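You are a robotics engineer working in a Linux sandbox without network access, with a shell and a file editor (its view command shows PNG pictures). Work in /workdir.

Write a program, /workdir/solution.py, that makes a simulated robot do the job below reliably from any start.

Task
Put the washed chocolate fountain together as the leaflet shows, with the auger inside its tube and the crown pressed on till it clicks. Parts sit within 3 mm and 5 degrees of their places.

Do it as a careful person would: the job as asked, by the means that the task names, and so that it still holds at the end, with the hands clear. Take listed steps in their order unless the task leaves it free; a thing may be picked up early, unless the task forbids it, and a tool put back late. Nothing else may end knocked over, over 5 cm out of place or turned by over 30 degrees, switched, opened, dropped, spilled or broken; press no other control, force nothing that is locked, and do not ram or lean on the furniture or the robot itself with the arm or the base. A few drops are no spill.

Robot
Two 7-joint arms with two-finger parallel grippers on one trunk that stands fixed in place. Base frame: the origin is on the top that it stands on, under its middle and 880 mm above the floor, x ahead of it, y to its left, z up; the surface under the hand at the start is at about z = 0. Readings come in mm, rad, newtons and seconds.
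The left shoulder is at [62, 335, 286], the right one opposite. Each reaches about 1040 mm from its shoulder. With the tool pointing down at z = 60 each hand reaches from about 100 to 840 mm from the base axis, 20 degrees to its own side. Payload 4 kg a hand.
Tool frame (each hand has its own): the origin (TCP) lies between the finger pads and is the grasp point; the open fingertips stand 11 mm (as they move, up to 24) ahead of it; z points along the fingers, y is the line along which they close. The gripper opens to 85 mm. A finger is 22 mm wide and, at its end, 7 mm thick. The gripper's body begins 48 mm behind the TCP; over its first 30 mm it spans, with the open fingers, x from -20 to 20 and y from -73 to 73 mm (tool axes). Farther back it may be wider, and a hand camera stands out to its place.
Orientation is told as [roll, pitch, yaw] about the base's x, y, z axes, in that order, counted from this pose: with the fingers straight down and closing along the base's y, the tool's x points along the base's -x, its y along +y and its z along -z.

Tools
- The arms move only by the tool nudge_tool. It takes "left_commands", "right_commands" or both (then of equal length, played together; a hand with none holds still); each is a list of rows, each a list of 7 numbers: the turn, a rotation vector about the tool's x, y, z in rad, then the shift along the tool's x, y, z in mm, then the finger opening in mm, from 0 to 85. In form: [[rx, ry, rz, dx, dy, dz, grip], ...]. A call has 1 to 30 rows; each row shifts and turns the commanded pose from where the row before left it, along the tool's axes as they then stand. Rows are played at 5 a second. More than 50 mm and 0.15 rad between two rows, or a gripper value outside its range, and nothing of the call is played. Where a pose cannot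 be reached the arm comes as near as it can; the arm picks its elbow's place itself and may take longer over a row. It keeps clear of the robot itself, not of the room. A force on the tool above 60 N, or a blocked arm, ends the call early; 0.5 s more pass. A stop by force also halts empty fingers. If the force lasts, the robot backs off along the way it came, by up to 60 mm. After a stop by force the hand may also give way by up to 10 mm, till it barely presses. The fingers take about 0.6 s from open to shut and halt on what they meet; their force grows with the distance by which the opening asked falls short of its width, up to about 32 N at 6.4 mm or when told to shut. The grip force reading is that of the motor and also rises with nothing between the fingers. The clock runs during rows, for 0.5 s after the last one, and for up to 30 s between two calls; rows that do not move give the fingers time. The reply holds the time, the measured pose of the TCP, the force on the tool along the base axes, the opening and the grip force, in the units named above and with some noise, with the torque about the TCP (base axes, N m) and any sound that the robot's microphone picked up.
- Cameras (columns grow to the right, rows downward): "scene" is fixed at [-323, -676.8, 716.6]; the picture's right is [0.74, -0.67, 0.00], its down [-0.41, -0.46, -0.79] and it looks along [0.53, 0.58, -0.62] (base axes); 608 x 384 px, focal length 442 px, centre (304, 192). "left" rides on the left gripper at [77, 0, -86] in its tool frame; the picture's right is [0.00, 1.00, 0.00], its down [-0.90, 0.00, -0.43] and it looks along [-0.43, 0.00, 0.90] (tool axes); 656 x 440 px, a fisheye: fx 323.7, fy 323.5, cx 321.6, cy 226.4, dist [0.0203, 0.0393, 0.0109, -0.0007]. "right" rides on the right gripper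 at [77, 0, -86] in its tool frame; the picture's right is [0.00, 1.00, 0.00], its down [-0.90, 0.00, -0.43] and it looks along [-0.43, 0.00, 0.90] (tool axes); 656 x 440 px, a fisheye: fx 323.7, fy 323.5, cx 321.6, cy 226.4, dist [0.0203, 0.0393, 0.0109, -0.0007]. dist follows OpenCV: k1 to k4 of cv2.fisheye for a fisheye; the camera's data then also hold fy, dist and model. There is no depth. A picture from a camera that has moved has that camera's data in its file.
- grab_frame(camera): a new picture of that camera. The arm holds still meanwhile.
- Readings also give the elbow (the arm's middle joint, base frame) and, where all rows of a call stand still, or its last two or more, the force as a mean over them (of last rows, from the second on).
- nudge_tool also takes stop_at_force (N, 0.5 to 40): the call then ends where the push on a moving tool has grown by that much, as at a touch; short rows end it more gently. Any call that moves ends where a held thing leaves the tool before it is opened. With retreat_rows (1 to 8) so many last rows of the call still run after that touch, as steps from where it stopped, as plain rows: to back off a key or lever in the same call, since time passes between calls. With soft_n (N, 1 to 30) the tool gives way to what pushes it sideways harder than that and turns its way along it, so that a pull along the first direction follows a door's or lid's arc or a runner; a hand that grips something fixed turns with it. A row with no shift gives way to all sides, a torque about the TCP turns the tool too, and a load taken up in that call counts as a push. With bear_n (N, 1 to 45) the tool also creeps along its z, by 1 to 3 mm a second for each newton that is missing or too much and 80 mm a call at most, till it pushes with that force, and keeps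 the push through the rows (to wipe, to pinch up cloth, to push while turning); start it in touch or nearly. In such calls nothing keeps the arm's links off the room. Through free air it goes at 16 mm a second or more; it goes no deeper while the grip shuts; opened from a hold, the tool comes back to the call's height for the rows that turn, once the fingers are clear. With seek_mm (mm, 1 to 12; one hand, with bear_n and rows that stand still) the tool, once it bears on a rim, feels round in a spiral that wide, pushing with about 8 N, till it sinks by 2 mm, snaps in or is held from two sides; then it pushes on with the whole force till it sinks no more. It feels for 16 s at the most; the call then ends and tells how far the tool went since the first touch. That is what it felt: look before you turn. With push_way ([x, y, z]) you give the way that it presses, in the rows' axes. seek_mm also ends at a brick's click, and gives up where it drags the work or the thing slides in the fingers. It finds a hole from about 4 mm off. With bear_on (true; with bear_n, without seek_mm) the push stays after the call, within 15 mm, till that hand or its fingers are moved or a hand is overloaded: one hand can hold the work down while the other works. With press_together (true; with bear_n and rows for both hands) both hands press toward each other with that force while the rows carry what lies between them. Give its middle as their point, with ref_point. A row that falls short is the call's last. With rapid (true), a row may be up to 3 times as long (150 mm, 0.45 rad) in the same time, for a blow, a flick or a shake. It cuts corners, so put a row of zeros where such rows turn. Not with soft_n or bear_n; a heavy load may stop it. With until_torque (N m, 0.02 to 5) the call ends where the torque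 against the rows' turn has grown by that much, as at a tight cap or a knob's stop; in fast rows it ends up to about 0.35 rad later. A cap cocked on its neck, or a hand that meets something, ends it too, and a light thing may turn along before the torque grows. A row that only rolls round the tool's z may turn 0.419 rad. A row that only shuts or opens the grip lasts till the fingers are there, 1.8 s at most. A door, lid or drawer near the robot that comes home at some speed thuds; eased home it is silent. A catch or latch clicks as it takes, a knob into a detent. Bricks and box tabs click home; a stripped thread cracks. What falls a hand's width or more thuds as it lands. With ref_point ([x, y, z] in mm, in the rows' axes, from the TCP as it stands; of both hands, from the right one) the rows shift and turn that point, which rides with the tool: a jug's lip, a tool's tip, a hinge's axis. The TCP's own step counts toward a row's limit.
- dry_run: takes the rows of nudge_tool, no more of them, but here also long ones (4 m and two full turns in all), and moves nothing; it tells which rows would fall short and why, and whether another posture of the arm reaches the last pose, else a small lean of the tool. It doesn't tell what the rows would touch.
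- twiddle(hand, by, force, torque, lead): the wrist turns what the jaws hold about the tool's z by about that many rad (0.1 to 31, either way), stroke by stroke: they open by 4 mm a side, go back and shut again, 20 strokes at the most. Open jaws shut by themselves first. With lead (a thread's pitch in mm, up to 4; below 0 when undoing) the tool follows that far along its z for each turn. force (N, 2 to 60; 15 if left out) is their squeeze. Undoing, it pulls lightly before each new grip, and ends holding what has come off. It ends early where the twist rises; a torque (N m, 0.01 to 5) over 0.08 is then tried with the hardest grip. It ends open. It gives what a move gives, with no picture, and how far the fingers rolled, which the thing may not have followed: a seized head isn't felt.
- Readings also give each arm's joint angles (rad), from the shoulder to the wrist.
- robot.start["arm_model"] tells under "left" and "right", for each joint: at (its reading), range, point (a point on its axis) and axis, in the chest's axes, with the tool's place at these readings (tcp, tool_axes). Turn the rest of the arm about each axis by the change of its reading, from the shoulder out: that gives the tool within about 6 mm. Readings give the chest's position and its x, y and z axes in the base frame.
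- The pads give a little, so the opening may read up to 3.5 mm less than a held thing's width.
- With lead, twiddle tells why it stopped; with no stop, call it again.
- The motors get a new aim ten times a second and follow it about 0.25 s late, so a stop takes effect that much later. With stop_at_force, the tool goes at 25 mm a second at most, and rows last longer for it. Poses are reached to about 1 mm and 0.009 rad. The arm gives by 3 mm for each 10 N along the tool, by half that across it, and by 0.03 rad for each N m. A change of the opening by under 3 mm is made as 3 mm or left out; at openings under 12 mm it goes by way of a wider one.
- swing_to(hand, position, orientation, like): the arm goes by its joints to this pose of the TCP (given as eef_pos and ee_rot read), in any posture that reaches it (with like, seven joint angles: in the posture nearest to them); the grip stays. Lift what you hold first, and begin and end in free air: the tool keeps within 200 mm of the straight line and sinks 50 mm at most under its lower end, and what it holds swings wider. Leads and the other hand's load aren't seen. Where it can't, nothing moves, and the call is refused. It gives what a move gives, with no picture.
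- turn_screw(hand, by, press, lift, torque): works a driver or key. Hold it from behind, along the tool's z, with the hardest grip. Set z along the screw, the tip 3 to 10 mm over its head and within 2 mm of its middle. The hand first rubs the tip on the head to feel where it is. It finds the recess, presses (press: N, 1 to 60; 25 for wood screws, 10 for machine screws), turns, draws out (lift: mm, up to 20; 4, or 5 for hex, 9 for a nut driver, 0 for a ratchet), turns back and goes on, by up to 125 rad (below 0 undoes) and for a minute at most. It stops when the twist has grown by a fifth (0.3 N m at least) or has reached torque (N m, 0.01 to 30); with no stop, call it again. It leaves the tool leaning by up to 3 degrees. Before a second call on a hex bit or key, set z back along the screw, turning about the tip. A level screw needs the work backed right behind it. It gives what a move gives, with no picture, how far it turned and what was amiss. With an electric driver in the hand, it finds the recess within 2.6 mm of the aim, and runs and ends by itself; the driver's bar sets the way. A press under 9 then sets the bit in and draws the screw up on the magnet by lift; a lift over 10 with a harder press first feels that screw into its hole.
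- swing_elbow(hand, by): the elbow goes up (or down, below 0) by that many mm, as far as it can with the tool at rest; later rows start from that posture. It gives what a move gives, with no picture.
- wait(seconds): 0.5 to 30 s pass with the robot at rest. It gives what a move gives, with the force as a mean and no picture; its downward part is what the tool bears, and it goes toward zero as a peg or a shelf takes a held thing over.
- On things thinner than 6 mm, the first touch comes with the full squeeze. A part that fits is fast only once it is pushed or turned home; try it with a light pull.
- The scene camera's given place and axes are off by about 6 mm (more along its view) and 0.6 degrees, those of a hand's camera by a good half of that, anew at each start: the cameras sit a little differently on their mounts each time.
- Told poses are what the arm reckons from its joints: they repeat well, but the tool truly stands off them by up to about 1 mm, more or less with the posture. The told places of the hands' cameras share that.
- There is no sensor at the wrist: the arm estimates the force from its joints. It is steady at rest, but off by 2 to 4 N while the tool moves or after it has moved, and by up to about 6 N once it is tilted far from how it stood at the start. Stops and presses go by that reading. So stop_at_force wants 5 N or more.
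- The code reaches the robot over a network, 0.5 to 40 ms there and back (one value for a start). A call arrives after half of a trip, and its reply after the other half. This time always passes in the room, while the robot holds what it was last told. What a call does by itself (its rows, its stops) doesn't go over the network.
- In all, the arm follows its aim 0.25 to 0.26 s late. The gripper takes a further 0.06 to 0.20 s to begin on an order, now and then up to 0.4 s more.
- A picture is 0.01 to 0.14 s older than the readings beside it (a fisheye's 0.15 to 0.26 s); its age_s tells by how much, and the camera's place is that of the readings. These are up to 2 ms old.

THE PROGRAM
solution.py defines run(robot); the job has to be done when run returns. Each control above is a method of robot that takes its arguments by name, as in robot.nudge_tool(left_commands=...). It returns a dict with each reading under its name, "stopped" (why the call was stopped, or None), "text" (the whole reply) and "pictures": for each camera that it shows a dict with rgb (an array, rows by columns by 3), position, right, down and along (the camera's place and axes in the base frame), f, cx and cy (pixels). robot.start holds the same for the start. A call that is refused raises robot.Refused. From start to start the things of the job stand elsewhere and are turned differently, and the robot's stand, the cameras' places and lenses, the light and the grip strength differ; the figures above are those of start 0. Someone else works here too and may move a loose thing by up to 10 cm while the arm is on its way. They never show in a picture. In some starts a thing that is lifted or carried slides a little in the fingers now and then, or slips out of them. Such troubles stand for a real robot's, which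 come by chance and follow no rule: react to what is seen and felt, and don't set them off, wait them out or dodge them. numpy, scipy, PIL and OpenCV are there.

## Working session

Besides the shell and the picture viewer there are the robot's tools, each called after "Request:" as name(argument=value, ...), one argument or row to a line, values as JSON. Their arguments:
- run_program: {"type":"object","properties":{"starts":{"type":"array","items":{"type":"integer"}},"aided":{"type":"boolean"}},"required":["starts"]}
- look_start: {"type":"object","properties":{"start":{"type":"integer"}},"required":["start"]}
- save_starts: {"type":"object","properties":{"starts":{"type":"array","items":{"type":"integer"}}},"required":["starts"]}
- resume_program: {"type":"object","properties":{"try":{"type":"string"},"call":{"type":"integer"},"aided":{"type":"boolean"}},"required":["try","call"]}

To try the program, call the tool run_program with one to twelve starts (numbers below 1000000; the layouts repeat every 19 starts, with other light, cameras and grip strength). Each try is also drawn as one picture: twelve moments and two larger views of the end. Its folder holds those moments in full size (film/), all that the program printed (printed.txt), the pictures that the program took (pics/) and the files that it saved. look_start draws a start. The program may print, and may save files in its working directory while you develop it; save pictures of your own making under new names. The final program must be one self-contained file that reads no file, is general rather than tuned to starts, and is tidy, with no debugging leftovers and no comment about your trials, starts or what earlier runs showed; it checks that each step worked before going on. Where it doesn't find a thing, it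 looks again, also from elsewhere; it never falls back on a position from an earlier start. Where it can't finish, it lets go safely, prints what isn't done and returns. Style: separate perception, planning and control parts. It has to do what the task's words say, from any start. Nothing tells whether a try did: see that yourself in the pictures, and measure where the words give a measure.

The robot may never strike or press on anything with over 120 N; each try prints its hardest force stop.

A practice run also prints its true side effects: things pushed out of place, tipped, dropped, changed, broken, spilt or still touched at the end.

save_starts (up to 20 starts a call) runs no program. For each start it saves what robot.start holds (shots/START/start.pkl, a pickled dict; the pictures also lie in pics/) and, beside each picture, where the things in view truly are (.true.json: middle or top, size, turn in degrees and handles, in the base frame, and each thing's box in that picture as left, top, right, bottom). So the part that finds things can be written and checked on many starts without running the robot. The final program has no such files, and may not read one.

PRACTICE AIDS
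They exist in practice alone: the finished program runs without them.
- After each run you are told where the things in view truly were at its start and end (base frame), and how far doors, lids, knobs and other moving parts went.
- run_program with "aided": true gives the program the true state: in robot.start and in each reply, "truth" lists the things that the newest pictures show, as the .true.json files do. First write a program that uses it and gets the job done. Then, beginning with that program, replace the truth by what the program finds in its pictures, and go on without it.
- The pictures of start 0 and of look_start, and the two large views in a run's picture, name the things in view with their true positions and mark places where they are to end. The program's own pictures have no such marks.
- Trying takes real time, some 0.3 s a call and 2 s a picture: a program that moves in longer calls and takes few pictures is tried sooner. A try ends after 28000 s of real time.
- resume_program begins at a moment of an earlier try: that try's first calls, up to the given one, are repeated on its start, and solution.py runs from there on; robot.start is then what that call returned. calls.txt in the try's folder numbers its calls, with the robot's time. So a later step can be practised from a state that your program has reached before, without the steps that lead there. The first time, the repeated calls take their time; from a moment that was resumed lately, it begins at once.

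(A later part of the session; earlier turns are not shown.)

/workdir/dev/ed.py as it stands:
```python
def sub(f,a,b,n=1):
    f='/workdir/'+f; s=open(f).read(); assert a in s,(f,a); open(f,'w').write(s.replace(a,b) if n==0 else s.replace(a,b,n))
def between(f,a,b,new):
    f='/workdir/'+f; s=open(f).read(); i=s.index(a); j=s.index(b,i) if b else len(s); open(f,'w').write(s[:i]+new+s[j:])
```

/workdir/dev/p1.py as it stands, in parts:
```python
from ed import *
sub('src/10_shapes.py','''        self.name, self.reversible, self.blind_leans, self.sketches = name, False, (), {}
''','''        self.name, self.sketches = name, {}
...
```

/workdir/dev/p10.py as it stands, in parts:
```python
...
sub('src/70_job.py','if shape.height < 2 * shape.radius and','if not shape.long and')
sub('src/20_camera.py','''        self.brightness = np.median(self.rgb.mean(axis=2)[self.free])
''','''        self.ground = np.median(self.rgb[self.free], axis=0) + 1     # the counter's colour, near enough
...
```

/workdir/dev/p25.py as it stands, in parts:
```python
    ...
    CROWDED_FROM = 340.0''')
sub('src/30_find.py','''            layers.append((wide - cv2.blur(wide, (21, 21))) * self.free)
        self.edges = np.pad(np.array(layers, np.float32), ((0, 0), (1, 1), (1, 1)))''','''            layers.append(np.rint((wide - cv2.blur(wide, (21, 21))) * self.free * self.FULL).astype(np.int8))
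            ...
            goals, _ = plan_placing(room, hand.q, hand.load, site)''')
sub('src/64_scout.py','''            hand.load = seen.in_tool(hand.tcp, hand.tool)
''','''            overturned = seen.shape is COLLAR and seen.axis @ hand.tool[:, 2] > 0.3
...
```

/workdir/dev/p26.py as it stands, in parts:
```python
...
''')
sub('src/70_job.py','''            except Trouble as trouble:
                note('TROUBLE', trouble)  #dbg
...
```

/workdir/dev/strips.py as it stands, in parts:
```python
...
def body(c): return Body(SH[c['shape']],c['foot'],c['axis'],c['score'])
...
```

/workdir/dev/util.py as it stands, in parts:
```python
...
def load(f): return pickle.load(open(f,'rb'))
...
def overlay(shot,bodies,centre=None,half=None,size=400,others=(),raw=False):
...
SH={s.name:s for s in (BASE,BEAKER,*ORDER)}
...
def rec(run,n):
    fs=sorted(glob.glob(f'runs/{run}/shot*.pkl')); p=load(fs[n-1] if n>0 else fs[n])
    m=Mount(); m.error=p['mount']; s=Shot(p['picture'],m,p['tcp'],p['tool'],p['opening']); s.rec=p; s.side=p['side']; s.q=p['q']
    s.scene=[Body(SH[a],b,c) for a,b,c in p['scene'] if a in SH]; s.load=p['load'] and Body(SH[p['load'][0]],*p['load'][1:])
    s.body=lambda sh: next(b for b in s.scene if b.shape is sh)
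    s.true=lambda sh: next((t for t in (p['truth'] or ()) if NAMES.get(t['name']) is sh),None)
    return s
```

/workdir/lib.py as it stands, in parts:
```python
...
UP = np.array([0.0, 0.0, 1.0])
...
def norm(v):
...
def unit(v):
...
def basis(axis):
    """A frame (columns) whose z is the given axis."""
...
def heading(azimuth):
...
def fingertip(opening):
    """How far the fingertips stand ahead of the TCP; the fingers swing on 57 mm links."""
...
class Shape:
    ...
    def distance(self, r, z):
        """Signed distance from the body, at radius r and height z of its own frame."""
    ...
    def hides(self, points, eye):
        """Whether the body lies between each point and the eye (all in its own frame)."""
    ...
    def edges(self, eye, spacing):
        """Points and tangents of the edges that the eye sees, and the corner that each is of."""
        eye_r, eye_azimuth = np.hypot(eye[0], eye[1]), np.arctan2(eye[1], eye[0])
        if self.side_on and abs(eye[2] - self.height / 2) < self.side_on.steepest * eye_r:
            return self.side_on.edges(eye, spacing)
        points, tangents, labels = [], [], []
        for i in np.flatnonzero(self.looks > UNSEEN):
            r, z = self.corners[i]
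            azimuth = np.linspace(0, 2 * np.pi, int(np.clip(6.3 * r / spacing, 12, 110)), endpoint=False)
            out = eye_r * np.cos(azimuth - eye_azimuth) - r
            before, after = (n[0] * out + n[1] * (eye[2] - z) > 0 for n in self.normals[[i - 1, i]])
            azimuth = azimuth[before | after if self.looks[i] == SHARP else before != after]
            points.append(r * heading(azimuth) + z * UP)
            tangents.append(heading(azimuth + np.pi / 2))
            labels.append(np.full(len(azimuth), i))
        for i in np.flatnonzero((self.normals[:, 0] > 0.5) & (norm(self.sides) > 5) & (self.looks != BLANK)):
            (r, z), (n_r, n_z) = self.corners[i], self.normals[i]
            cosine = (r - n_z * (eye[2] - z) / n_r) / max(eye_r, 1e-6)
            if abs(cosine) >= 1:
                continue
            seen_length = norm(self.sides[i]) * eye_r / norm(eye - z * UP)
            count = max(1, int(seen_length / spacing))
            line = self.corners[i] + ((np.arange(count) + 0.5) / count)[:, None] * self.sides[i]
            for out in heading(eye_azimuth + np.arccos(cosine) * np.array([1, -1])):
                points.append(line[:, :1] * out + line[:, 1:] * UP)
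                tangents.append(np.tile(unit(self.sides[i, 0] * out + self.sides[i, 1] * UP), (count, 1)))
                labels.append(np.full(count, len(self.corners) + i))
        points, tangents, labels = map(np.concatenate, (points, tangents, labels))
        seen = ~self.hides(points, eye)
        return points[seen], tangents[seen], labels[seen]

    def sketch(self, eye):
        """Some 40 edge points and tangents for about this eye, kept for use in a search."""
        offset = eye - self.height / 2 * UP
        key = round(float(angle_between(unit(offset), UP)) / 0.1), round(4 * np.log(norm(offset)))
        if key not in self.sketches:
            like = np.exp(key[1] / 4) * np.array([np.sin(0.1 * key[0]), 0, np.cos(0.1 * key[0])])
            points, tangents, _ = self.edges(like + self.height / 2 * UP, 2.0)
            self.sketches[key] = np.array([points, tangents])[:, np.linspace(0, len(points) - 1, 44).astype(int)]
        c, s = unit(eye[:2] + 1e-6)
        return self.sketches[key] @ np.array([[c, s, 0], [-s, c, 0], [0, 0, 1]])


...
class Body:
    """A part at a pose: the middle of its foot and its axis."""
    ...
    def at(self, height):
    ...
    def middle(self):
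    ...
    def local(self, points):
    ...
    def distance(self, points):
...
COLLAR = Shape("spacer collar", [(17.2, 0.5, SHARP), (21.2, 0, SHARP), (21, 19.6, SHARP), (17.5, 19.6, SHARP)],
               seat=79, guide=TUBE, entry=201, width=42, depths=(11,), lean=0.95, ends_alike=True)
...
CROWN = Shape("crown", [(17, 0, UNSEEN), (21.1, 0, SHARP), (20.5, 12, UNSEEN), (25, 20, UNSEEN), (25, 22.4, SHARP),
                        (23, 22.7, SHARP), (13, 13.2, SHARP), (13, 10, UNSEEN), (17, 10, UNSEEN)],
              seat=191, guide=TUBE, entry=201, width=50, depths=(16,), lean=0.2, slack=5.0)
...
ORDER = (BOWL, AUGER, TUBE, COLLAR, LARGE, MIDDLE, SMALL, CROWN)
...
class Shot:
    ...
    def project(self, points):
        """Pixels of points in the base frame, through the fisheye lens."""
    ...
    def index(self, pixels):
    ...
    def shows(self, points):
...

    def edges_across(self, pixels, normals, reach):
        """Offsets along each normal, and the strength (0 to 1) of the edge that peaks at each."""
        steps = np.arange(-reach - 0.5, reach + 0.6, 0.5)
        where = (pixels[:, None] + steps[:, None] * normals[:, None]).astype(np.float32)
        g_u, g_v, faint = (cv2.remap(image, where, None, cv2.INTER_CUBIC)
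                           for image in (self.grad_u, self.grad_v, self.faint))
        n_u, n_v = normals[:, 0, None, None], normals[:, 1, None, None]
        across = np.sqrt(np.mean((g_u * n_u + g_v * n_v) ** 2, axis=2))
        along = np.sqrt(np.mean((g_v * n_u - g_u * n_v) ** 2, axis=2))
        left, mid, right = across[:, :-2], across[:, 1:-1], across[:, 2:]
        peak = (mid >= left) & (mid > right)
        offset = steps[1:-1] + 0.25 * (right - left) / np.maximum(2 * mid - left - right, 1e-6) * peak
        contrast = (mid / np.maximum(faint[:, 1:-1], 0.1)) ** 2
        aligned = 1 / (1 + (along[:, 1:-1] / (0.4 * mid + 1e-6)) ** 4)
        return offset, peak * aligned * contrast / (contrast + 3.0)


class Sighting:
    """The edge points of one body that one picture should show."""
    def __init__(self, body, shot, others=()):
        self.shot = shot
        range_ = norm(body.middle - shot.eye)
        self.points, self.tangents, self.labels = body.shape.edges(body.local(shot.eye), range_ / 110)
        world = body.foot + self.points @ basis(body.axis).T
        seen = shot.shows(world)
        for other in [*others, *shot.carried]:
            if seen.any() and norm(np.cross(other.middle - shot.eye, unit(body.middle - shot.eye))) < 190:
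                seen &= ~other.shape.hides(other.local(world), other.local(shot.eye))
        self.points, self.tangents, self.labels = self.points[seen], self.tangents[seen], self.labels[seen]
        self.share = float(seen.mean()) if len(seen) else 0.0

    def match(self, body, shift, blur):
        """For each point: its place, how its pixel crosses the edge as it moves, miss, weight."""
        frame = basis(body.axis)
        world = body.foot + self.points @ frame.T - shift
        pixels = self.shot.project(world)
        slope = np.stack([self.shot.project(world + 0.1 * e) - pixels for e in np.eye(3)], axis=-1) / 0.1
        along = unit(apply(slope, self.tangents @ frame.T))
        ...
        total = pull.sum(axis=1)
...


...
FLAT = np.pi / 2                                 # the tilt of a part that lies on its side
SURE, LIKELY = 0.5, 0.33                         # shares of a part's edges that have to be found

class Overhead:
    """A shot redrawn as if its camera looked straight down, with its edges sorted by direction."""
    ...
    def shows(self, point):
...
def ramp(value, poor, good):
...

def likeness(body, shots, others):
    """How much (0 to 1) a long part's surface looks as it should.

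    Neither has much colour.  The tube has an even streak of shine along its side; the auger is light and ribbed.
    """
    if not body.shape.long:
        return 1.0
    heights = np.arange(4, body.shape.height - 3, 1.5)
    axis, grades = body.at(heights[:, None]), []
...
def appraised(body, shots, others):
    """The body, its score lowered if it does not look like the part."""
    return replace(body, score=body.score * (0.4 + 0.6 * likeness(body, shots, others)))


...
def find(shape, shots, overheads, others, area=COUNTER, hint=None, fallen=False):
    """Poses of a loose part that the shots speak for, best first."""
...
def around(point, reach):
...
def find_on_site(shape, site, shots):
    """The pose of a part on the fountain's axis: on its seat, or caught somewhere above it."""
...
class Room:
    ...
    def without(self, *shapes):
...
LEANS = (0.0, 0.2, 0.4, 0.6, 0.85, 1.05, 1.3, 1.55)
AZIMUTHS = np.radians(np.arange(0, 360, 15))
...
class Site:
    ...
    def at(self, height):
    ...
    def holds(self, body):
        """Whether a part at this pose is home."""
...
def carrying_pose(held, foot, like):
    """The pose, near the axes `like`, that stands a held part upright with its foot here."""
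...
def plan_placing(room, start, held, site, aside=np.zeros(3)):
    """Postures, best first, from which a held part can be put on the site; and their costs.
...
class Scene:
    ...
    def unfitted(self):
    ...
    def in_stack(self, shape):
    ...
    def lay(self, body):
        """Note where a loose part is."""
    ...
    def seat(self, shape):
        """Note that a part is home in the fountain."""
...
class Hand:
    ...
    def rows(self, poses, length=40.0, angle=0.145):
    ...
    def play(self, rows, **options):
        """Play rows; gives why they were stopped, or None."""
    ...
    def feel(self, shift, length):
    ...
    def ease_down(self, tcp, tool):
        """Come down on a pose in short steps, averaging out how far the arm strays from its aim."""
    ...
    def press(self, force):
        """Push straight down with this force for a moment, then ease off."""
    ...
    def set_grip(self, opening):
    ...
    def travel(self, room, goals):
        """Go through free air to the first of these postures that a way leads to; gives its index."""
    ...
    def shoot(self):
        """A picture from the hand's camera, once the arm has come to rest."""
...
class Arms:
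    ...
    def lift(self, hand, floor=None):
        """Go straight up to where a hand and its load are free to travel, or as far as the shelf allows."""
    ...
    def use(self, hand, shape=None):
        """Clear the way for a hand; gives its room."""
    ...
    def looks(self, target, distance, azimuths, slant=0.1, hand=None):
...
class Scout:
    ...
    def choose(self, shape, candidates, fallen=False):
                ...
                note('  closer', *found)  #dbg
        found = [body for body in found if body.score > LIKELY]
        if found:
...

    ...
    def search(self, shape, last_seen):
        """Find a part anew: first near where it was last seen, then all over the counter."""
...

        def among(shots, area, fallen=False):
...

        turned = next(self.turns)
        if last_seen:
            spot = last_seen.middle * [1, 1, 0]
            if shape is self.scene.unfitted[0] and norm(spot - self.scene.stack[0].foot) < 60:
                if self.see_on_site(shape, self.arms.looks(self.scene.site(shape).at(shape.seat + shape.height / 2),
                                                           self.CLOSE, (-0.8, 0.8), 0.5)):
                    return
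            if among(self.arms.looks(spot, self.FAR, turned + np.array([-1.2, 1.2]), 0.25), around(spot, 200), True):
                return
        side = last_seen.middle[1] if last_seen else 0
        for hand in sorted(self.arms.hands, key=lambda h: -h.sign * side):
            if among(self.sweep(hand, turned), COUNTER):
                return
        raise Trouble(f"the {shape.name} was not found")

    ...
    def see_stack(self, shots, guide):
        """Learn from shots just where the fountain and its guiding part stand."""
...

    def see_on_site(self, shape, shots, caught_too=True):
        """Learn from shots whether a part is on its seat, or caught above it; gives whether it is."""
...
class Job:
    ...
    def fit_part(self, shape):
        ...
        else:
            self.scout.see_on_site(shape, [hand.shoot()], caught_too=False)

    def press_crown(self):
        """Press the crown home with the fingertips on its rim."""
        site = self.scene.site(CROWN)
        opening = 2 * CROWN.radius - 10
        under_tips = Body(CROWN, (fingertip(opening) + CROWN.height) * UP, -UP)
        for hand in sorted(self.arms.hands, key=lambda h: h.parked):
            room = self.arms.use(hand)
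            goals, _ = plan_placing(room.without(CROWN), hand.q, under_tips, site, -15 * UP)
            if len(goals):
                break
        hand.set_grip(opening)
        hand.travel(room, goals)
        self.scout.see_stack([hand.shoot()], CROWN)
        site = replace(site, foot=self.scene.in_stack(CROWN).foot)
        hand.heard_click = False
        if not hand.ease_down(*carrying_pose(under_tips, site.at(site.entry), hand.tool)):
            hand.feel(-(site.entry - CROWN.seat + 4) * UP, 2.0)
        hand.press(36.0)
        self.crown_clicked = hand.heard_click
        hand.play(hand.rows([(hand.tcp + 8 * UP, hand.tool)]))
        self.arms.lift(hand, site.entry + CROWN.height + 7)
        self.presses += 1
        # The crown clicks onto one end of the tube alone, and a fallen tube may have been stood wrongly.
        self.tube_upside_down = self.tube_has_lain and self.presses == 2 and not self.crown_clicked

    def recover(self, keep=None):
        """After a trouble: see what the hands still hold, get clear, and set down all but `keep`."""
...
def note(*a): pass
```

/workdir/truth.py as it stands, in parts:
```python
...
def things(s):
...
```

View /workdir/v/a.png

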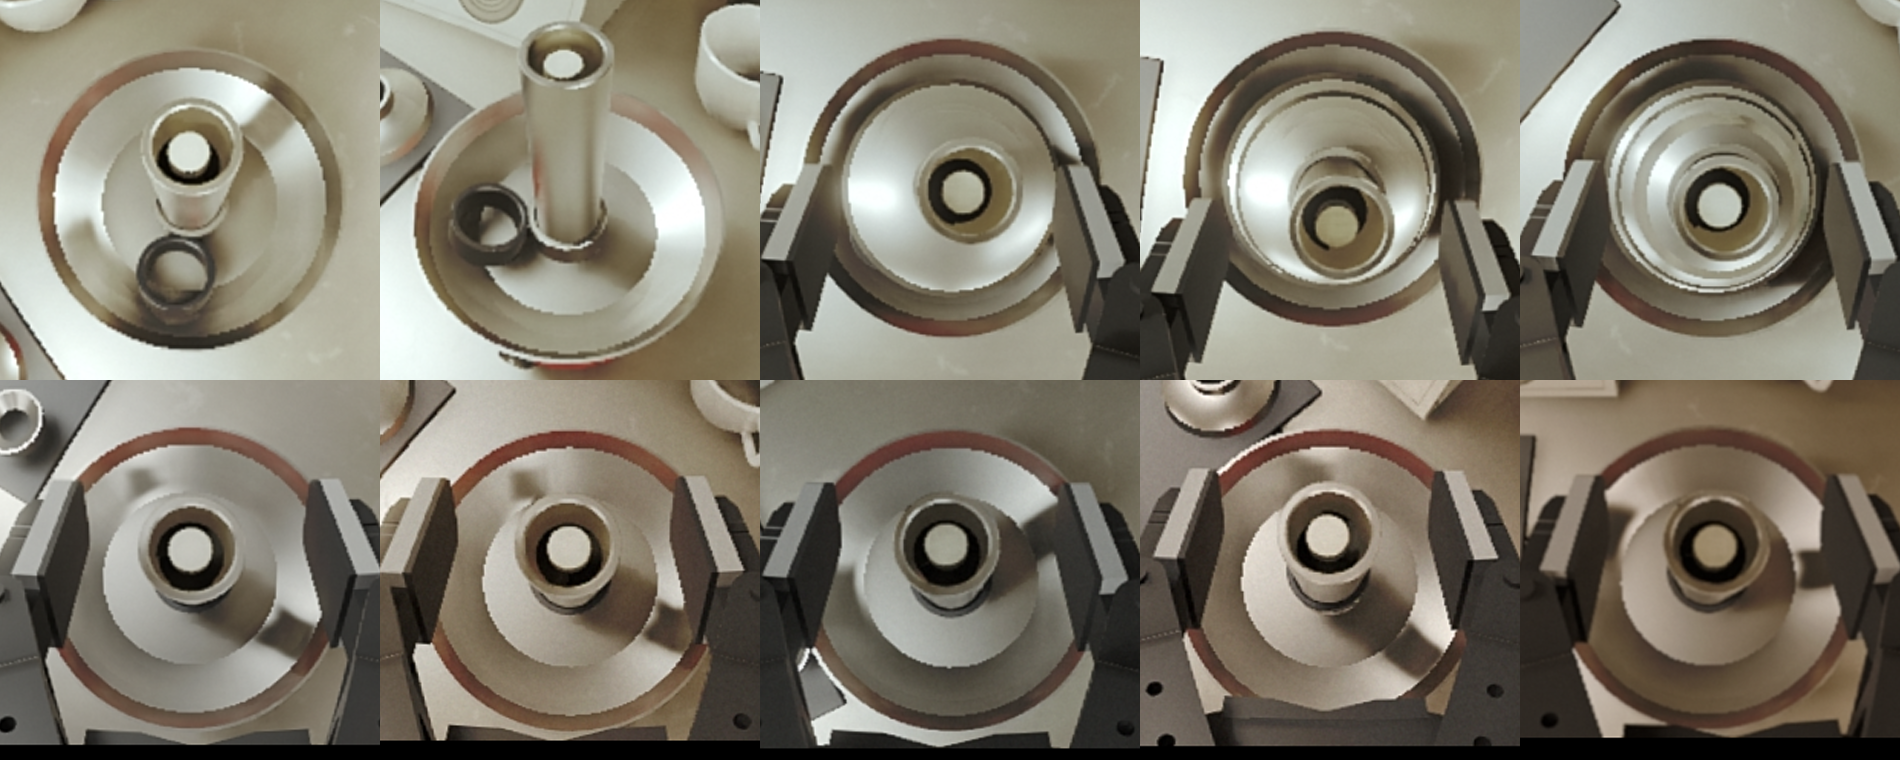

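```bash
cd /workdir && awk '/PICK crown/{f=1} f{print}' runs/024_start38/log.txt | grep -v "feel\|CARRY\|swing\|still\|seen\|ease" | cut -c1-190 | sed -n '4,34p'; echo; awk '/PICK crown/{f=1} f{print}' runs/024_start28/log.txt | grep -v "CARRY\|swing\|still\|seen" | cut -c1-190 | tail -16
```

```text
622 at grip [-0.2,0.2,0.1]
623 gripped 49.10 [1.3,-1.7,0.6] [-0.2,-0.0,0.0]
625   shot 68 left wall 1026
625 load <cro 0.62 [287.8,201.4,119.9] t0.4 err[-0.2,0.4,0.9]> change [-0.2,-0.7,0.1] [0.3,0.0,0.1]
630   travel left #0 0.70 rad 5.4s tcp [243.1,52.1,248.0] q [1.6,0.1,0.4,2.0,0.2,1.0,-1.3] qerr 0.40
630   shot 69 left wall 1041
630 load <cro 0.54 [246.8,52.4,230.7] t0.5 err[-0.2,0.4,1.7] T1> change [0.0,0.6,-0.5] [-0.1,-0.0,-0.0]
630 marker <bow 0.64 [290.4,27.3,71.1] t0.0 err[0.4,0.3,0.1]> [0.3,0.0,-0.1]
630 guide <tub 0.65 [291.0,27.7,130.0] t0.1 err[1.0,0.7,0.0] T180> [0.7,0.2,0.0]
633   shot 70 left wall 1049
633 load <cro 0.54 [290.2,28.0,226.7] t0.1 err[0.2,0.0,1.7]> change [-0.3,-0.2,0.0] [-0.1,0.0,-0.0]
640 LOWERED crown step [0.0,0.0,0.0] foot [0.4,-0.4,1.6] lowest 0.00
641 pressed 14.00 [-1.1,0.0,13.8] False
644   shot 71 left wall 1078
644 ON SITE <cro 0.74 [290.7,26.6,203.1] t0.6 err[-0.3,0.6,1.1]> [-0.5,-1.0,0.7] True
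650   travel left #0 0.90 rad 6.0s tcp [214.6,610.1,290.1] q [0.8,-0.5,1.4,1.9,0.5,1.4,-1.2] qerr 0.04
651   travel trouble the right arm found no way to its aim 0 from [-1.1,0.1,-0.1,1.9,0.0,1.2,-1.0]
651 TROUBLE the right arm found no way to its aim
652   travel right #0 0.00 rad 0.8s tcp [215.3,-610.4,290.0] q [-1.1,0.1,-0.1,1.9,0.0,1.2,-1.0] qerr 0.07
653   travel trouble the left arm found no way to its aim 0 from [0.8,-0.5,1.4,1.9,0.5,1.4,-1.2]
653 TROUBLE the left arm found no way to its aim
654   travel left #0 0.00 rad 0.8s tcp [215.1,610.0,290.1] q [0.8,-0.5,1.4,1.9,0.5,1.4,-1.2] qerr 0.04
655   travel trouble the right arm found no way to its aim 0 from [-1.1,0.1,-0.1,1.9,0.0,1.2,-1.0]
655 TROUBLE the right arm found no way to its aim
656   travel right #0 0.01 rad 0.8s tcp [214.3,-609.7,289.9] q [-1.1,0.1,-0.1,1.9,0.0,1.2,-1.0] qerr 0.07
657   travel trouble the left arm found no way to its aim 0 from [0.8,-0.5,1.4,1.9,0.5,1.4,-1.2]
657 TROUBLE the left arm found no way to its aim
658   travel left #0 0.00 rad 0.8s tcp [215.1,610.0,290.1] q [0.8,-0.5,1.4,1.9,0.5,1.4,-1.2] qerr 0.04
659   travel trouble the right arm found no way to its aim 0 from [-1.1,0.1,-0.1,1.9,0.0,1.2,-1.0]
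659 TROUBLE the right arm found no way to its aim
659   travel right #0 0.01 rad 0.8s tcp [215.3,-609.6,289.9] q [-1.1,0.1,-0.1,1.9,0.0,1.2,-1.0] qerr 0.07

506 ease [-0.5,-0.2,0.3] [0.1,-0.0,0.0] False
506 FAKE no press
508   shot 61 left wall 938
508 ON SITE <cro 0.67 [261.6,9.9,203.9] t0.8 err[-0.4,-0.1,-0.1]> [0.0,-0.4,1.6] True
511   travel left #0 0.23 rad 1.6s tcp [260.8,10.3,279.3] q [1.1,0.2,0.1,1.7,-0.0,1.2,-1.0] qerr 0.10
511   shot 62 left wall 944
511 marker <bow 0.76 [261.6,10.7,70.9] t0.0 err[-0.4,0.7,-0.1]> [-0.1,-0.1,-0.2]
511 guide <cro 0.48 [261.6,9.9,202.9] t0.1 err[-0.4,-0.1,-1.1]> [0.2,-0.4,0.5]
516 ease [0.4,0.6,0.2] [-0.3,0.1,-0.1] False
518 feel [-0.0,-0.0,-14.0] -> [0.4,-0.4,-8.9] F [-1.2,1.5,1.8] True
520   ! ['heard: snap']
520 pressed 36.00 [-1.3,6.5,32.2] True
522   ! ['stopped in row 2 (left hand): the held thing left the tool; the commanded pose is now the measured one']
522 TROUBLE the left hand was stopped: stopped in row 2 (left hand): the held thing left the tool; the commanded pose is now the measured one
528   travel left #0 1.57 rad 5.8s tcp [213.9,611.1,291.6] q [0.7,-0.2,1.7,1.9,0.2,1.2,-0.7] qerr 0.13
528 END wall 971.79
```

```bash
cd /workdir && awk '/DROP/{f=1} f{print}' runs/024_start40/log.txt | grep -E "DROP|SEARCH|ON SITE|TROUBLE|candidates|closer|  ! |PICK|seen|MOVED" | cut -c1-200 | head -24
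```

```text
456 DROP crown from [309.7,-37.8,230.2]
458   ! ['heard: thud']
459 TROUBLE the crown slipped (made)
462 SEARCH crown <cro 0.59 [309.7,-38.0,229.9] t0.3 err[297.7,210.0,217.9]>
481 ON SITE <cro 0.18 [339.0,12.2,202.2] t0.6 err[327.0,260.2,190.2]> [-0.5,0.2,-0.1] True
506 candidates <cro 0.50 [296.7,18.8,85.9] t69.9 err[284.7,266.8,73.9]> <cro 0.29 [510.1,162.0,18.0] t19.5 err[498.1,410.0,6.0]> <cro 0.26 [508.0,-39.0,33.0] t90.0 err[496.0,209.0,21.0]>
506 TROUBLE neither hand can take the crown
506 SEARCH crown <cro 0.50 [296.7,18.8,85.9] t69.9 err[284.7,266.8,73.9]>
528 ON SITE <cro 0.18 [339.5,12.8,201.9] t0.4 err[327.5,260.8,189.9]> [0.1,0.9,-0.4] True
544 candidates <cro 0.41 [497.2,-27.9,19.4] t0.0 err[485.2,220.1,7.4]> <cro 0.38 [437.2,-15.1,77.7] t13.0 err[425.2,232.9,65.7]> <cro 0.26 [418.1,-8.4,97.8] t15.2 err[406.1,239.6,85.8]>
574   closer <cro 0.23 [525.5,-39.3,16.7] t19.6 err[513.5,208.7,4.7]>
595   closer <cro 0.23 [525.5,-39.3,16.7] t19.6 err[513.5,208.7,4.7]> <cro 0.36 [406.7,17.8,17.7] t19.0 err[394.7,265.8,5.7]>
595 TROUBLE neither hand can take the crown
595 SEARCH crown <cro 0.36 [406.7,17.8,17.7] t19.0 err[394.7,265.8,5.7]>
627 candidates <cro 0.34 [512.4,164.7,17.5] t16.5 err[500.4,412.7,5.5]> <cro 0.20 [537.7,-39.4,19.4] t0.0 err[525.7,208.6,7.4]> <cro 0.17 [371.1,29.7,98.6] t18.7 err[359.1,277.7,86.6]>
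647   closer <cro 0.27 [513.0,174.1,29.6] t47.8 err[501.0,422.1,17.6]>
666 candidates <cro 0.34 [508.9,163.0,19.4] t0.0 err[496.9,411.0,7.4]> <cro 0.26 [223.0,644.2,11.3] t0.0 err[211.0,892.2,-0.7]> <cro 0.20 [504.2,314.7,19.4] t0.0 err[492.2,562.7,7.4]>
681   closer <cro 0.25 [504.6,172.4,16.5] t28.9 err[492.6,420.4,4.5]>
702   closer <cro 0.25 [504.6,172.4,16.5] t28.9 err[492.6,420.4,4.5]> <cro 0.12 [294.4,625.3,11.3] t0.0 err[282.4,873.3,-0.7]>
718 candidates <cro 0.16 [467.2,-675.1,19.4] t0.0 err[455.2,-427.1,7.4]> <cro 0.12 [344.6,-414.2,11.4] t0.0 err[332.6,-166.2,-0.6]> <cro 0.11 [367.3,-484.0,19.4] t0.0 err[355.3,-236.0,7.4]>
718 TROUBLE the crown was not found
718 SEARCH crown <cro 0.36 [406.7,17.8,17.7] t19.0 err[394.7,265.8,5.7]>
749 candidates <cro 0.33 [317.1,-24.9,86.4] t72.1 err[305.1,223.1,74.4]> <cro 0.32 [506.8,162.1,25.1] t21.1 err[494.8,410.1,13.1]> <cro 0.26 [533.5,196.9,11.3] t0.0 err[521.5,444.9,-0.7]>
777   closer <cro 0.46 [316.4,-24.7,83.9] t72.2 err[304.4,223.3,71.9]>
```

```bash
cd /workdir && export OMP_NUM_THREADS=1 && cat > dev/t20.py <<'EOF'
from util import *
import re
from multiprocessing import Pool
PRE={s.name[:3]:s for s in ORDER}
def cases():
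    out=[]
    for run in ('024_start40','024_start34','024_start39','024_start41','024_start36','024_start28','021_start29','021_start32','020_start20'):
        ns=[]; srch=False
        for l in open(f'runs/{run}/log.txt'):
            m=re.search(r'  shot (\d+)',l)
            if m: ns.append(int(m.group(1)))
            if 'SEARCH' in l: srch=True; ns=[]
            if 'PICK' in l: srch=False
            if 'ON SITE' in l: ns=[]
            m=re.search(r'(candidates|closer).* <(\w\w\w) [\d.]+ \[(.*?)\]',l)
            if m:
                if srch and len(ns)==2 and not PRE[m.group(2)].long: out.append((run,ns,PRE[m.group(2)].name,m.group(1),np.array(eval(m.group(3)))))
                ns=[]
    return out+[('024_start36',[43,44],COLLAR.name,'closer',np.array([311,36,74.]))]
def one(c):
    run,ns,name,kind,p=c; sh=SH[name]; S=[rec(run,n) for n in ns]; others=[b for b in S[0].scene if b.shape is not sh]
    T=None
    for n in range(ns[-1],0,-1):
        T=rec(run,n).true(sh)
        if T: break
    r=find(sh,S,[Overhead(s) for s in S],others,around(p,80 if kind=='closer' else 160),None,True)[:3]
    return c,[(b.foot,b.axis,b.score) for b in r],T
if __name__=='__main__':
    C=cases(); print(len(C))
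    with Pool(2) as p: R=p.map(one,C,1)
    pickle.dump(R,open('v/fp.pkl','wb'))
EOF
time python3 dev/t20.py; cat > dev/t21.py <<'EOF'
from util import *
R=load('v/fp.pkl'); rows=[]; tiles=[]
for (run,ns,name,kind,p),r,T in R:
    sh=SH[name]; S=[rec(run,n) for n in ns]; others=[b for b in S[0].scene if b.shape is not sh]
    for f,a,sc in r:
        b=Body(sh,f,a,sc)
        if sc<0.33: continue
        true=norm(b.middle-T['centre'])<8
        share=np.mean([Sighting(b,s,others).share for s in S])
        pts=np.vstack([b.foot+(r_*heading(AZIMUTHS)+z*UP)@basis(b.axis).T for r_,z in sh.corners])
        pen=min(o.distance(pts).min() for o in others)
        rows.append(f"{'TRUE ' if true else '     '}{run[4:]} {ns} {name[:3]} {sc:.2f} {b.middle.round()} t{np.degrees(b.tilt):.0f} share {share:.2f} pen {pen:.1f} low {pts[:,2].min():.0f}")
        if not true and sc>0.36 and len(tiles)<12: tiles.append(overlay(S[-1],[b],b.middle,60,300,others))
print('\n'.join(rows))
tiles+=[tiles[0]*0]*(12-len(tiles)); cv2.imwrite('v/a.png',np.vstack([np.hstack(tiles[:6]),np.hstack(tiles[6:])]))
EOF
python3 dev/t21.py
```

```text
35
     start40 [58, 59] cro 0.46 [398.  39.  84.] t74 share 0.38 pen -2.8 low 61
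     start40 [58, 59] cro 0.38 [613.  84.  31.] t85 share 0.50 pen 177.8 low 7
     start40 [62, 63] cro 0.44 [508. -39.  29.] t46 share 0.41 pen 72.1 low 6
     start40 [62, 63] cro 0.37 [500. -29.  16.] t7 share 0.16 pen 63.9 low 2
     start40 [62, 63] cro 0.33 [503. -73.  33.] t90 share 0.48 pen 83.5 low 8
     start40 [68, 69] cro 0.34 [513. 161.  27.] t34 share 1.00 pen 122.3 low 6
     start40 [84, 85] cro 0.40 [361. -22.  86.] t66 share 0.03 pen -7.2 low 62
     start40 [90, 91] cro 0.61 [298.  16.  86.] t68 share 0.14 pen -7.3 low 62
     start40 [94, 95] cro 0.38 [511. 165.  19.] t0 share 1.00 pen 124.6 low 8
     start34 [43, 44] spa 0.70 [ 329. -708.   20.] t99 share 1.00 pen 123.6 low -3
     start34 [43, 44] spa 0.46 [ 338. -753.   22.] t97 share 0.66 pen 154.5 low -0
     start34 [46, 47] spa 0.59 [ 246. -709.   22.] t92 share 0.84 pen 186.6 low 1
     start34 [46, 47] spa 0.37 [ 323. -707.   20.] t86 share 1.00 pen 126.8 low -2
     start34 [49, 50] spa 0.56 [ 330. -711.   29.] t90 share 0.83 pen 124.8 low 8
     start34 [49, 50] spa 0.38 [ 244. -711.   22.] t85 share 1.00 pen 189.6 low 0
     start34 [49, 50] spa 0.36 [ 246. -754.   19.] t102 share 1.00 pen 213.8 low -3
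     start34 [52, 53] spa 0.46 [ 324. -753.   22.] t76 share 1.00 pen 162.1 low -1
     start34 [52, 53] spa 0.39 [ 243. -708.   24.] t86 share 1.00 pen 188.5 low 3
     start34 [52, 53] spa 0.38 [ 236. -753.   21.] t90 share 1.00 pen 221.7 low -0
     start34 [55, 56] spa 0.56 [ 328. -711.   19.] t86 share 1.00 pen 126.5 low -3
     start34 [55, 56] spa 0.52 [ 245. -708.   22.] t97 share 1.00 pen 187.0 low 0
     start34 [55, 56] spa 0.43 [ 249. -753.   21.] t90 share 1.00 pen 211.5 low 0
     start34 [57, 58] spa 0.73 [ 329. -708.   21.] t90 share 1.00 pen 123.4 low 0
     start34 [57, 58] spa 0.46 [ 248. -708.   22.] t96 share 1.00 pen 184.2 low 0
TRUE start39 [39, 40] lar 0.57 [249. 104. 105.] t35 share 0.98 pen -3.2 low 58
     start41 [36, 37] lar 0.53 [354. 347.  15.] t0 share 1.00 pen 11.7 low 0
TRUE start41 [58, 59] sma 0.50 [255.  -2.  20.] t0 share 0.72 pen -2.8 low 4
TRUE start36 [13, 14] bow 0.51 [ 315. -249.   16.] t0 share 0.99 pen 71.0 low 0
TRUE start28 [42, 43] mid 0.55 [396. 202.  23.] t0 share 1.00 pen 36.3 low 8
     start29 [47, 48] spa 0.47 [278. 286.  10.] t0 share 0.15 pen -6.2 low 0
TRUE start29 [47, 48] spa 0.46 [245. 447.  10.] t0 share 1.00 pen 73.8 low -0
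     start29 [47, 48] spa 0.35 [500. 537.  29.] t90 share 1.00 pen 123.4 low 8
TRUE start29 [49, 50] spa 0.69 [245. 449.  11.] t13 share 1.00 pen 74.1 low -3
TRUE start29 [71, 72] sma 0.69 [307. 315.  23.] t0 share 1.00 pen 93.6 low 8
     start29 [71, 72] sma 0.34 [514. 179.  23.] t0 share 0.54 pen 159.9 low 8
     start29 [81, 82] cro 0.50 [253.   3.  86.] t66 share 0.16 pen -6.0 low 62
     start29 [81, 82] cro 0.38 [509. 183.  19.] t0 share 0.55 pen 164.4 low 8
TRUE start32 [30, 31] spa 0.51 [195. 464.  11.] t12 share 1.00 pen 60.6 low -3
TRUE start20 [48, 49] sma 0.59 [285. 293.  23.] t0 share 1.00 pen 68.5 low 8
TRUE start36 [43, 44] spa 0.46 [310.  38.  75.] t12 share 1.00 pen 0.3 low 61
real	0m49.353s
user	1m33.045s
sys	0m1.030s
```

View /workdir/v/a.png

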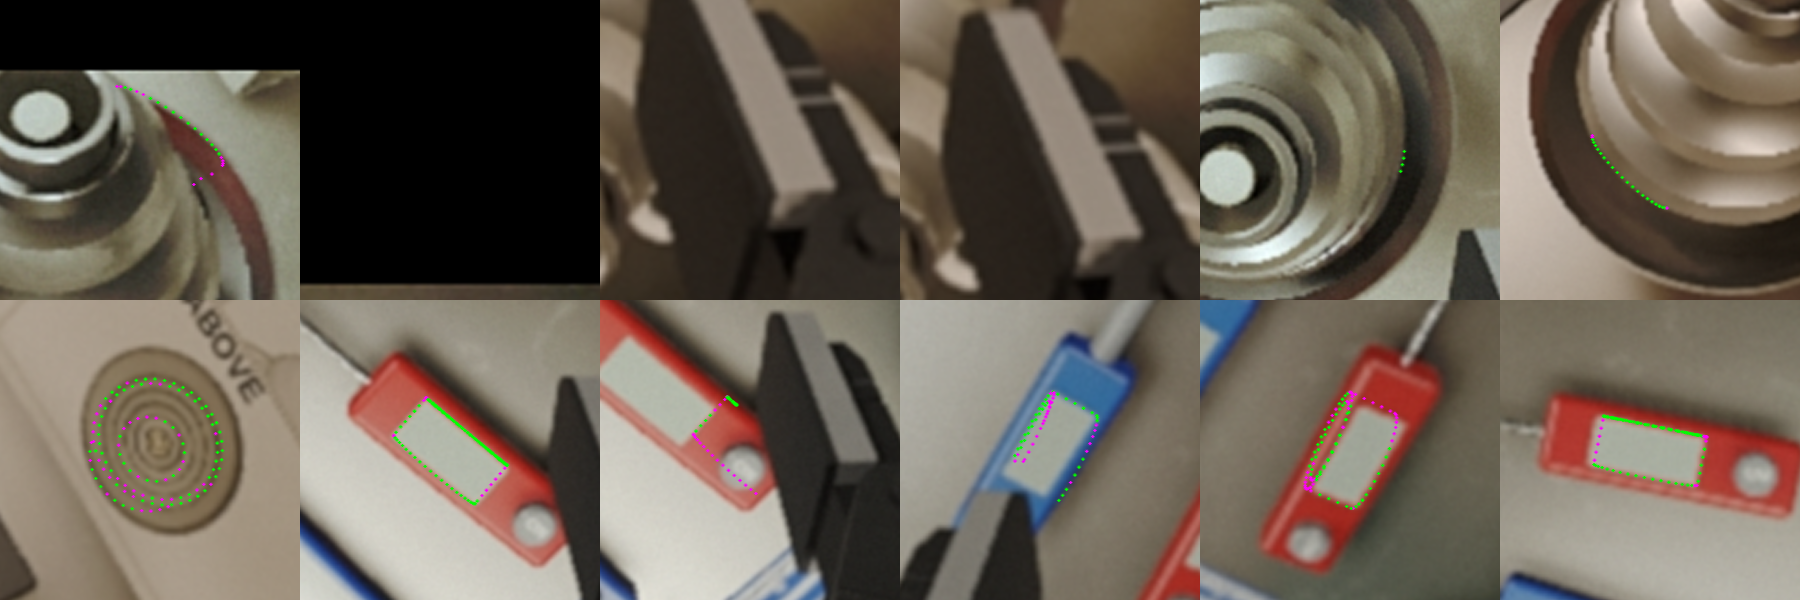

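```bash
cd /workdir && export OMP_NUM_THREADS=1 && cat > dev/p27.py <<'EOF'
from ed import *
sub('src/20_camera.py','''    def edges_across(self''','''    def sees(self, points, others):
        """Which of these points of one thing show, past the hand, its load and the other things."""
        seen = self.shows(points)
        for other in [*others, *self.carried]:
            if seen.any() and norm(np.cross(other.middle - self.eye, unit(points.mean(axis=0) - self.eye))) < 190:
                seen &= ~other.shape.hides(other.local(points), other.local(self.eye))
        return seen

    def edges_across(self''')
between('src/20_camera.py','        self.points, self.tangents, self.labels = body.shape.edges','    def match(','''        points, tangents = body.shape.edges(body.local(shot.eye), range_ / 110)
        seen = shot.sees(body.foot + points @ basis(body.axis).T, others)
        self.points, self.tangents = points[seen], tangents[seen]

''')
f='src/10_shapes.py'
sub(f,'"""Points and tangents of the edges that the eye sees, and the corner that each is of."""','"""Points and tangents of the edges that the eye sees."""')
sub(f,'points, tangents, labels = [], [], []','points, tangents = [], []')
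sub(f,'            labels.append(np.full(len(azimuth), i))\n','')
sub(f,'                labels.append(np.full(count, len(self.corners) + i))\n','')
sub(f,'points, tangents, labels = map(np.concatenate, (points, tangents, labels))','points, tangents = np.concatenate(points), np.concatenate(tangents)')
sub(f,'return points[seen], tangents[seen], labels[seen]','return points[seen], tangents[seen]')
sub(f,'points, tangents, _ = self.edges(','points, tangents = self.edges(')
f='src/30_find.py'
sub(f,'''def likeness(body, shots, others):
    """How much (0 to 1) a long part's surface looks as it should.
''','''def flat_likeness(body, shots, others):
    """How much (0 to 1) a flat part looks as it should: a good share of it has to show, and the collar is black."""
    r, z = (body.shape.corners + body.shape.sides / 2).T[..., None, None]
    surface = (r * heading(np.arange(12) * np.pi / 6) + z * UP).reshape(-1, 3)
    best_share, greys = 0.0, []
    for shot in shots:
        points = body.foot + surface @ basis(body.axis).T
        if shot.shows(points).any():
            points = points[~body.shape.hides(surface, body.local(shot.eye))]
            seen = shot.sees(points, others)
            best_share = max(best_share, seen.sum() / (len(seen) + 1))
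            greys += list(shot.rgb[shot.index(shot.project(points[seen]))].max(axis=1) / shot.ground.mean())
    black = ramp(np.median(greys), 0.8, 0.6) if greys and body.shape is COLLAR else 1.0
    return float(black * ramp(best_share, 0.25, 0.55))


def long_likeness(body, shots, others):
    """How much (0 to 1) a long part's surface looks as it should.
''')
sub(f,'''    if not body.shape.long:
        return 1.0
    heights = np.arange(4''','''    heights = np.arange(4''')
sub(f,'''    return replace(body, score=body.score * (0.4 + 0.6 * likeness(body, shots, others)))''','''    likeness = long_likeness if body.shape.long else flat_likeness
    return replace(body, score=body.score * (0.4 + 0.6 * likeness(body, shots, others)))''')
sub(f,'SURE, LIKELY = 0.5, 0.33  ','SURE, CLEAR, LIKELY = 0.5, 0.4, 0.33')
sub(f,'0.33                       # shares','0.33             # shares')
f='src/64_scout.py'
sub(f,'found = [body for body in found if body.score > LIKELY]','found = [body for body in found if body.score > (LIKELY if shape.long else CLEAR)]')
between(f,'        turned = next(self.turns)','        side = last_seen','''        turned = next(self.turns)
        if last_seen:
            spot, site_shots = last_seen.middle * [1, 1, 0], []
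            if shape is self.scene.unfitted[0] and norm(spot - self.scene.stack[0].foot) < 60:
                seated = self.scene.site(shape).at(shape.seat + shape.height / 2)
                site_shots = self.arms.looks(seated, self.CLOSE, turned + np.array([-0.8, 0.8]), 0.5)
                if self.see_on_site(shape, site_shots, CLEAR):
                    return
            if among(self.arms.looks(spot, self.FAR, turned + np.array([-1.2, 1.2]), 0.25), around(spot, 200), True):
                return
            if site_shots and self.see_on_site(shape, site_shots, LIKELY - 0.04 * shape.long):
                return
''')
between(f,'    def see_on_site(',None,'''    def see_on_site(self, shape, shots, least, caught_too=True):
        """Learn from shots whether a part is on its seat, or caught above it; gives whether it is."""
        site = self.scene.site(shape)
        seen = find_on_site(shape, site, shots)
        note('ON SITE', seen, seen.foot - site.foot, site.holds(seen))  #dbg
        if seen.score > least and site.holds(seen):
            self.scene.seat(shape)
        elif seen.score > CLEAR and caught_too:
            self.scene.lay(seen)
        else:
            return False
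        return True
''')
f='src/70_job.py'
sub(f,'[hand.shoot()], caught_too=False)','[hand.shoot()], CLEAR, caught_too=False)')
between(f,'    def press_crown(','    def recover(','''    def press_crown(self):
        """Press the crown home with the corners of the fingertips on its rim."""
        site, opening = self.scene.site(CROWN), 2 * CROWN.radius - 10
        for hand, lean in itertools.product(sorted(self.arms.hands, key=lambda h: h.parked), LEANS[1:4]):
            axis = np.array([np.sin(lean), 0, -np.cos(lean)])
            under_tips = Body(CROWN, [-11, 0, fingertip(opening)] - CROWN.height * axis, axis)
            room = self.arms.use(hand)
            goals, _ = plan_placing(room.without(CROWN), hand.q, under_tips, site, 15 * axis)
            if len(goals):
                break
        hand.set_grip(opening)
        hand.travel(room, goals)
        self.scout.see_stack([hand.shoot()], CROWN)
        site = replace(site, foot=self.scene.in_stack(CROWN).foot)
        hand.heard_click = False
        if not hand.ease_down(*carrying_pose(under_tips, site.at(site.entry), hand.tool)):
            hand.feel(-(site.entry - CROWN.seat + 4) * UP, 2.0)
        hand.press(36.0)
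        self.crown_clicked, self.presses = hand.heard_click, self.presses + 1
        # The crown clicks onto one end of the tube alone, and a fallen tube may have been stood wrongly.
        self.tube_upside_down = self.tube_has_lain and self.presses == 2 and not self.crown_clicked
        hand.play(hand.rows([(hand.tcp + 8 * UP, hand.tool)], 2.0))
        self.arms.lift(hand, site.entry + CROWN.height + 7)

''')
EOF
cd dev && python3 p27.py && cd .. && ./build.sh && grep -n "SURE, CLEAR" lib.py && python3 dev/t20.py && sed -i 's/share=np.mean.*/share=flat_likeness(b,S,others)/' dev/t21.py && python3 dev/t21.py
```

```text
482:SURE, CLEAR, LIKELY = 0.5, 0.4, 0.33             # shares of a part's edges that have to be found
35
     start40 [58, 59] cro 0.41 [398.  39.  84.] t74 share 0.83 pen -2.8 low 61
     start40 [58, 59] cro 0.38 [613.  84.  31.] t85 share 1.00 pen 177.8 low 7
     start40 [62, 63] cro 0.44 [508. -39.  29.] t46 share 1.00 pen 72.1 low 6
     start40 [62, 63] cro 0.33 [503. -73.  33.] t90 share 1.00 pen 83.5 low 8
     start40 [68, 69] cro 0.34 [513. 161.  27.] t34 share 1.00 pen 122.3 low 6
     start40 [84, 85] cro 0.38 [275.   1.  87.] t85 share 1.00 pen -4.9 low 63
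     start40 [94, 95] cro 0.38 [511. 165.  19.] t0 share 1.00 pen 124.6 low 8
TRUE start39 [39, 40] lar 0.57 [249. 104. 105.] t35 share 1.00 pen -3.2 low 58
     start41 [36, 37] lar 0.53 [354. 347.  15.] t0 share 1.00 pen 11.7 low 0
TRUE start41 [58, 59] sma 0.50 [255.  -2.  20.] t0 share 1.00 pen -2.8 low 4
TRUE start36 [13, 14] bow 0.51 [ 315. -249.   16.] t0 share 1.00 pen 71.0 low 0
TRUE start28 [42, 43] mid 0.55 [396. 202.  23.] t0 share 1.00 pen 36.3 low 8
TRUE start29 [49, 50] spa 0.57 [245. 449.  11.] t13 share 0.71 pen 74.1 low -3
TRUE start29 [71, 72] sma 0.69 [307. 315.  23.] t0 share 1.00 pen 93.6 low 8
     start29 [71, 72] sma 0.34 [514. 179.  23.] t0 share 1.00 pen 159.9 low 8
     start29 [81, 82] cro 0.38 [509. 183.  19.] t0 share 1.00 pen 164.4 low 8
     start32 [30, 31] spa 0.63 [437. 612.  21.] t90 share 1.00 pen 103.8 low 0
TRUE start32 [30, 31] spa 0.49 [195. 464.  11.] t12 share 0.95 pen 60.6 low -3
TRUE start20 [48, 49] sma 0.59 [285. 293.  23.] t0 share 1.00 pen 68.5 low 8
TRUE start36 [43, 44] spa 0.46 [310.  38.  75.] t12 share 1.00 pen 0.3 low 61
```

```bash
cd /workdir && export OMP_NUM_THREADS=1 && cat > dev/t22.py <<'EOF'
from util import *
def greys(body,shot,others):
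    r, z = (body.shape.corners + body.shape.sides / 2).T[..., None, None]
    surface = (r * heading(np.arange(12) * np.pi / 6) + z * UP).reshape(-1, 3)
    points = body.foot + surface @ basis(body.axis).T
    if not shot.shows(points).any(): return None
    points = points[~body.shape.hides(surface, body.local(shot.eye))]; seen=shot.sees(points,others)
    if seen.mean()<0.5: return None
    return shot.rgb[shot.index(shot.project(points[seen]))].max(axis=1) / shot.ground.mean()
tiles=[]
for run in sorted(glob.glob('runs/02[014]*')):
    run=run[5:]; n=len(glob.glob(f'runs/{run}/shot*.pkl'))
    if n<30: continue
    L=[]
    for k in range(11,min(n,50)):
        p=load(f'runs/{run}/shot{k:03d}.pkl'); sc={a:(b,c) for a,b,c in p['scene']}
        if COLLAR.name in sc and sc[COLLAR.name][0][2]<30 and norm(sc[COLLAR.name][0]-p['tcp'])<400:
            s=rec(run,k); b=s.body(COLLAR); t=s.true(COLLAR)
            if t and norm(b.middle-t['centre'])<4:
                g=greys(b,s,[o for o in s.scene if o is not b])
                if g is not None: L.append(np.percentile(g,[25,50]))
    if L: print(run,np.max(L,axis=0),end=' | ')
R=load('v/fp.pkl')
for (run,ns,name,kind,p),r,T in R:
    if name==COLLAR.name and run[-2:]!='34':
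        for f,a,sc in r[:2]:
            b=Body(COLLAR,f,a,sc)
            if sc>0.2:
              for n in ns:
                s=rec(run,n); g=greys(b,s,[]); print(run,n,b.middle,round(sc,2),g is not None and np.percentile(g,[25,50])); tiles.append(overlay(s,[],b.middle,45,200))
cv2.imwrite('v/a.png',np.hstack(tiles[:9]))
EOF
python3 dev/t22.py
```

```text
020_start20 [0.43 0.98] | 020_start21 [0.37 0.95] | 020_start22 [0.23 0.9 ] | 020_start23 [0.32 0.84] | 020_start24 [0.32 0.49] | 020_start25 [0.2  0.45] | 020_start26 [0.19 0.86] | 020_start27 [0.16 0.78] | 021_start29 [0.51 0.89] | 021_start30 [0.72 0.85] | 021_start31 [0.29 0.8 ] | 021_start32 [0.27 0.52] | 021_start33 [0.38 0.68] | 021_start35 [0.26 0.92] | 021_start37 [0.38 0.59] | 024_start28 [0.28 0.61] | 024_start34 [0.62 0.93] | 024_start36 [0.57 1.  ] | 024_start38 [0.27 0.99] | 024_start39 [0.43 1.  ] | 024_start40 [0.41 0.91] | 024_start41 [0.31 1.19] | 024_start45 [0.39 0.76] | 021_start29 49 [244.94 448.89  11.43] 0.57 [0.35 0.82]
021_start29 50 [244.94 448.89  11.43] 0.57 [0.33 0.59]
021_start32 30 [437.09 612.1   21.2 ] 0.63 [0.45 0.55]
021_start32 31 [437.09 612.1   21.2 ] 0.63 False
021_start32 30 [195.05 464.16  10.74] 0.49 [0.39 0.73]
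021_start32 31 [195.05 464.16  10.74] 0.49 [0.46 0.58]
024_start36 43 [310.13  37.78  75.23] 0.46 [0.37 0.44]
024_start36 44 [310.13  37.78  75.23] 0.46 [0.37 0.49]
```

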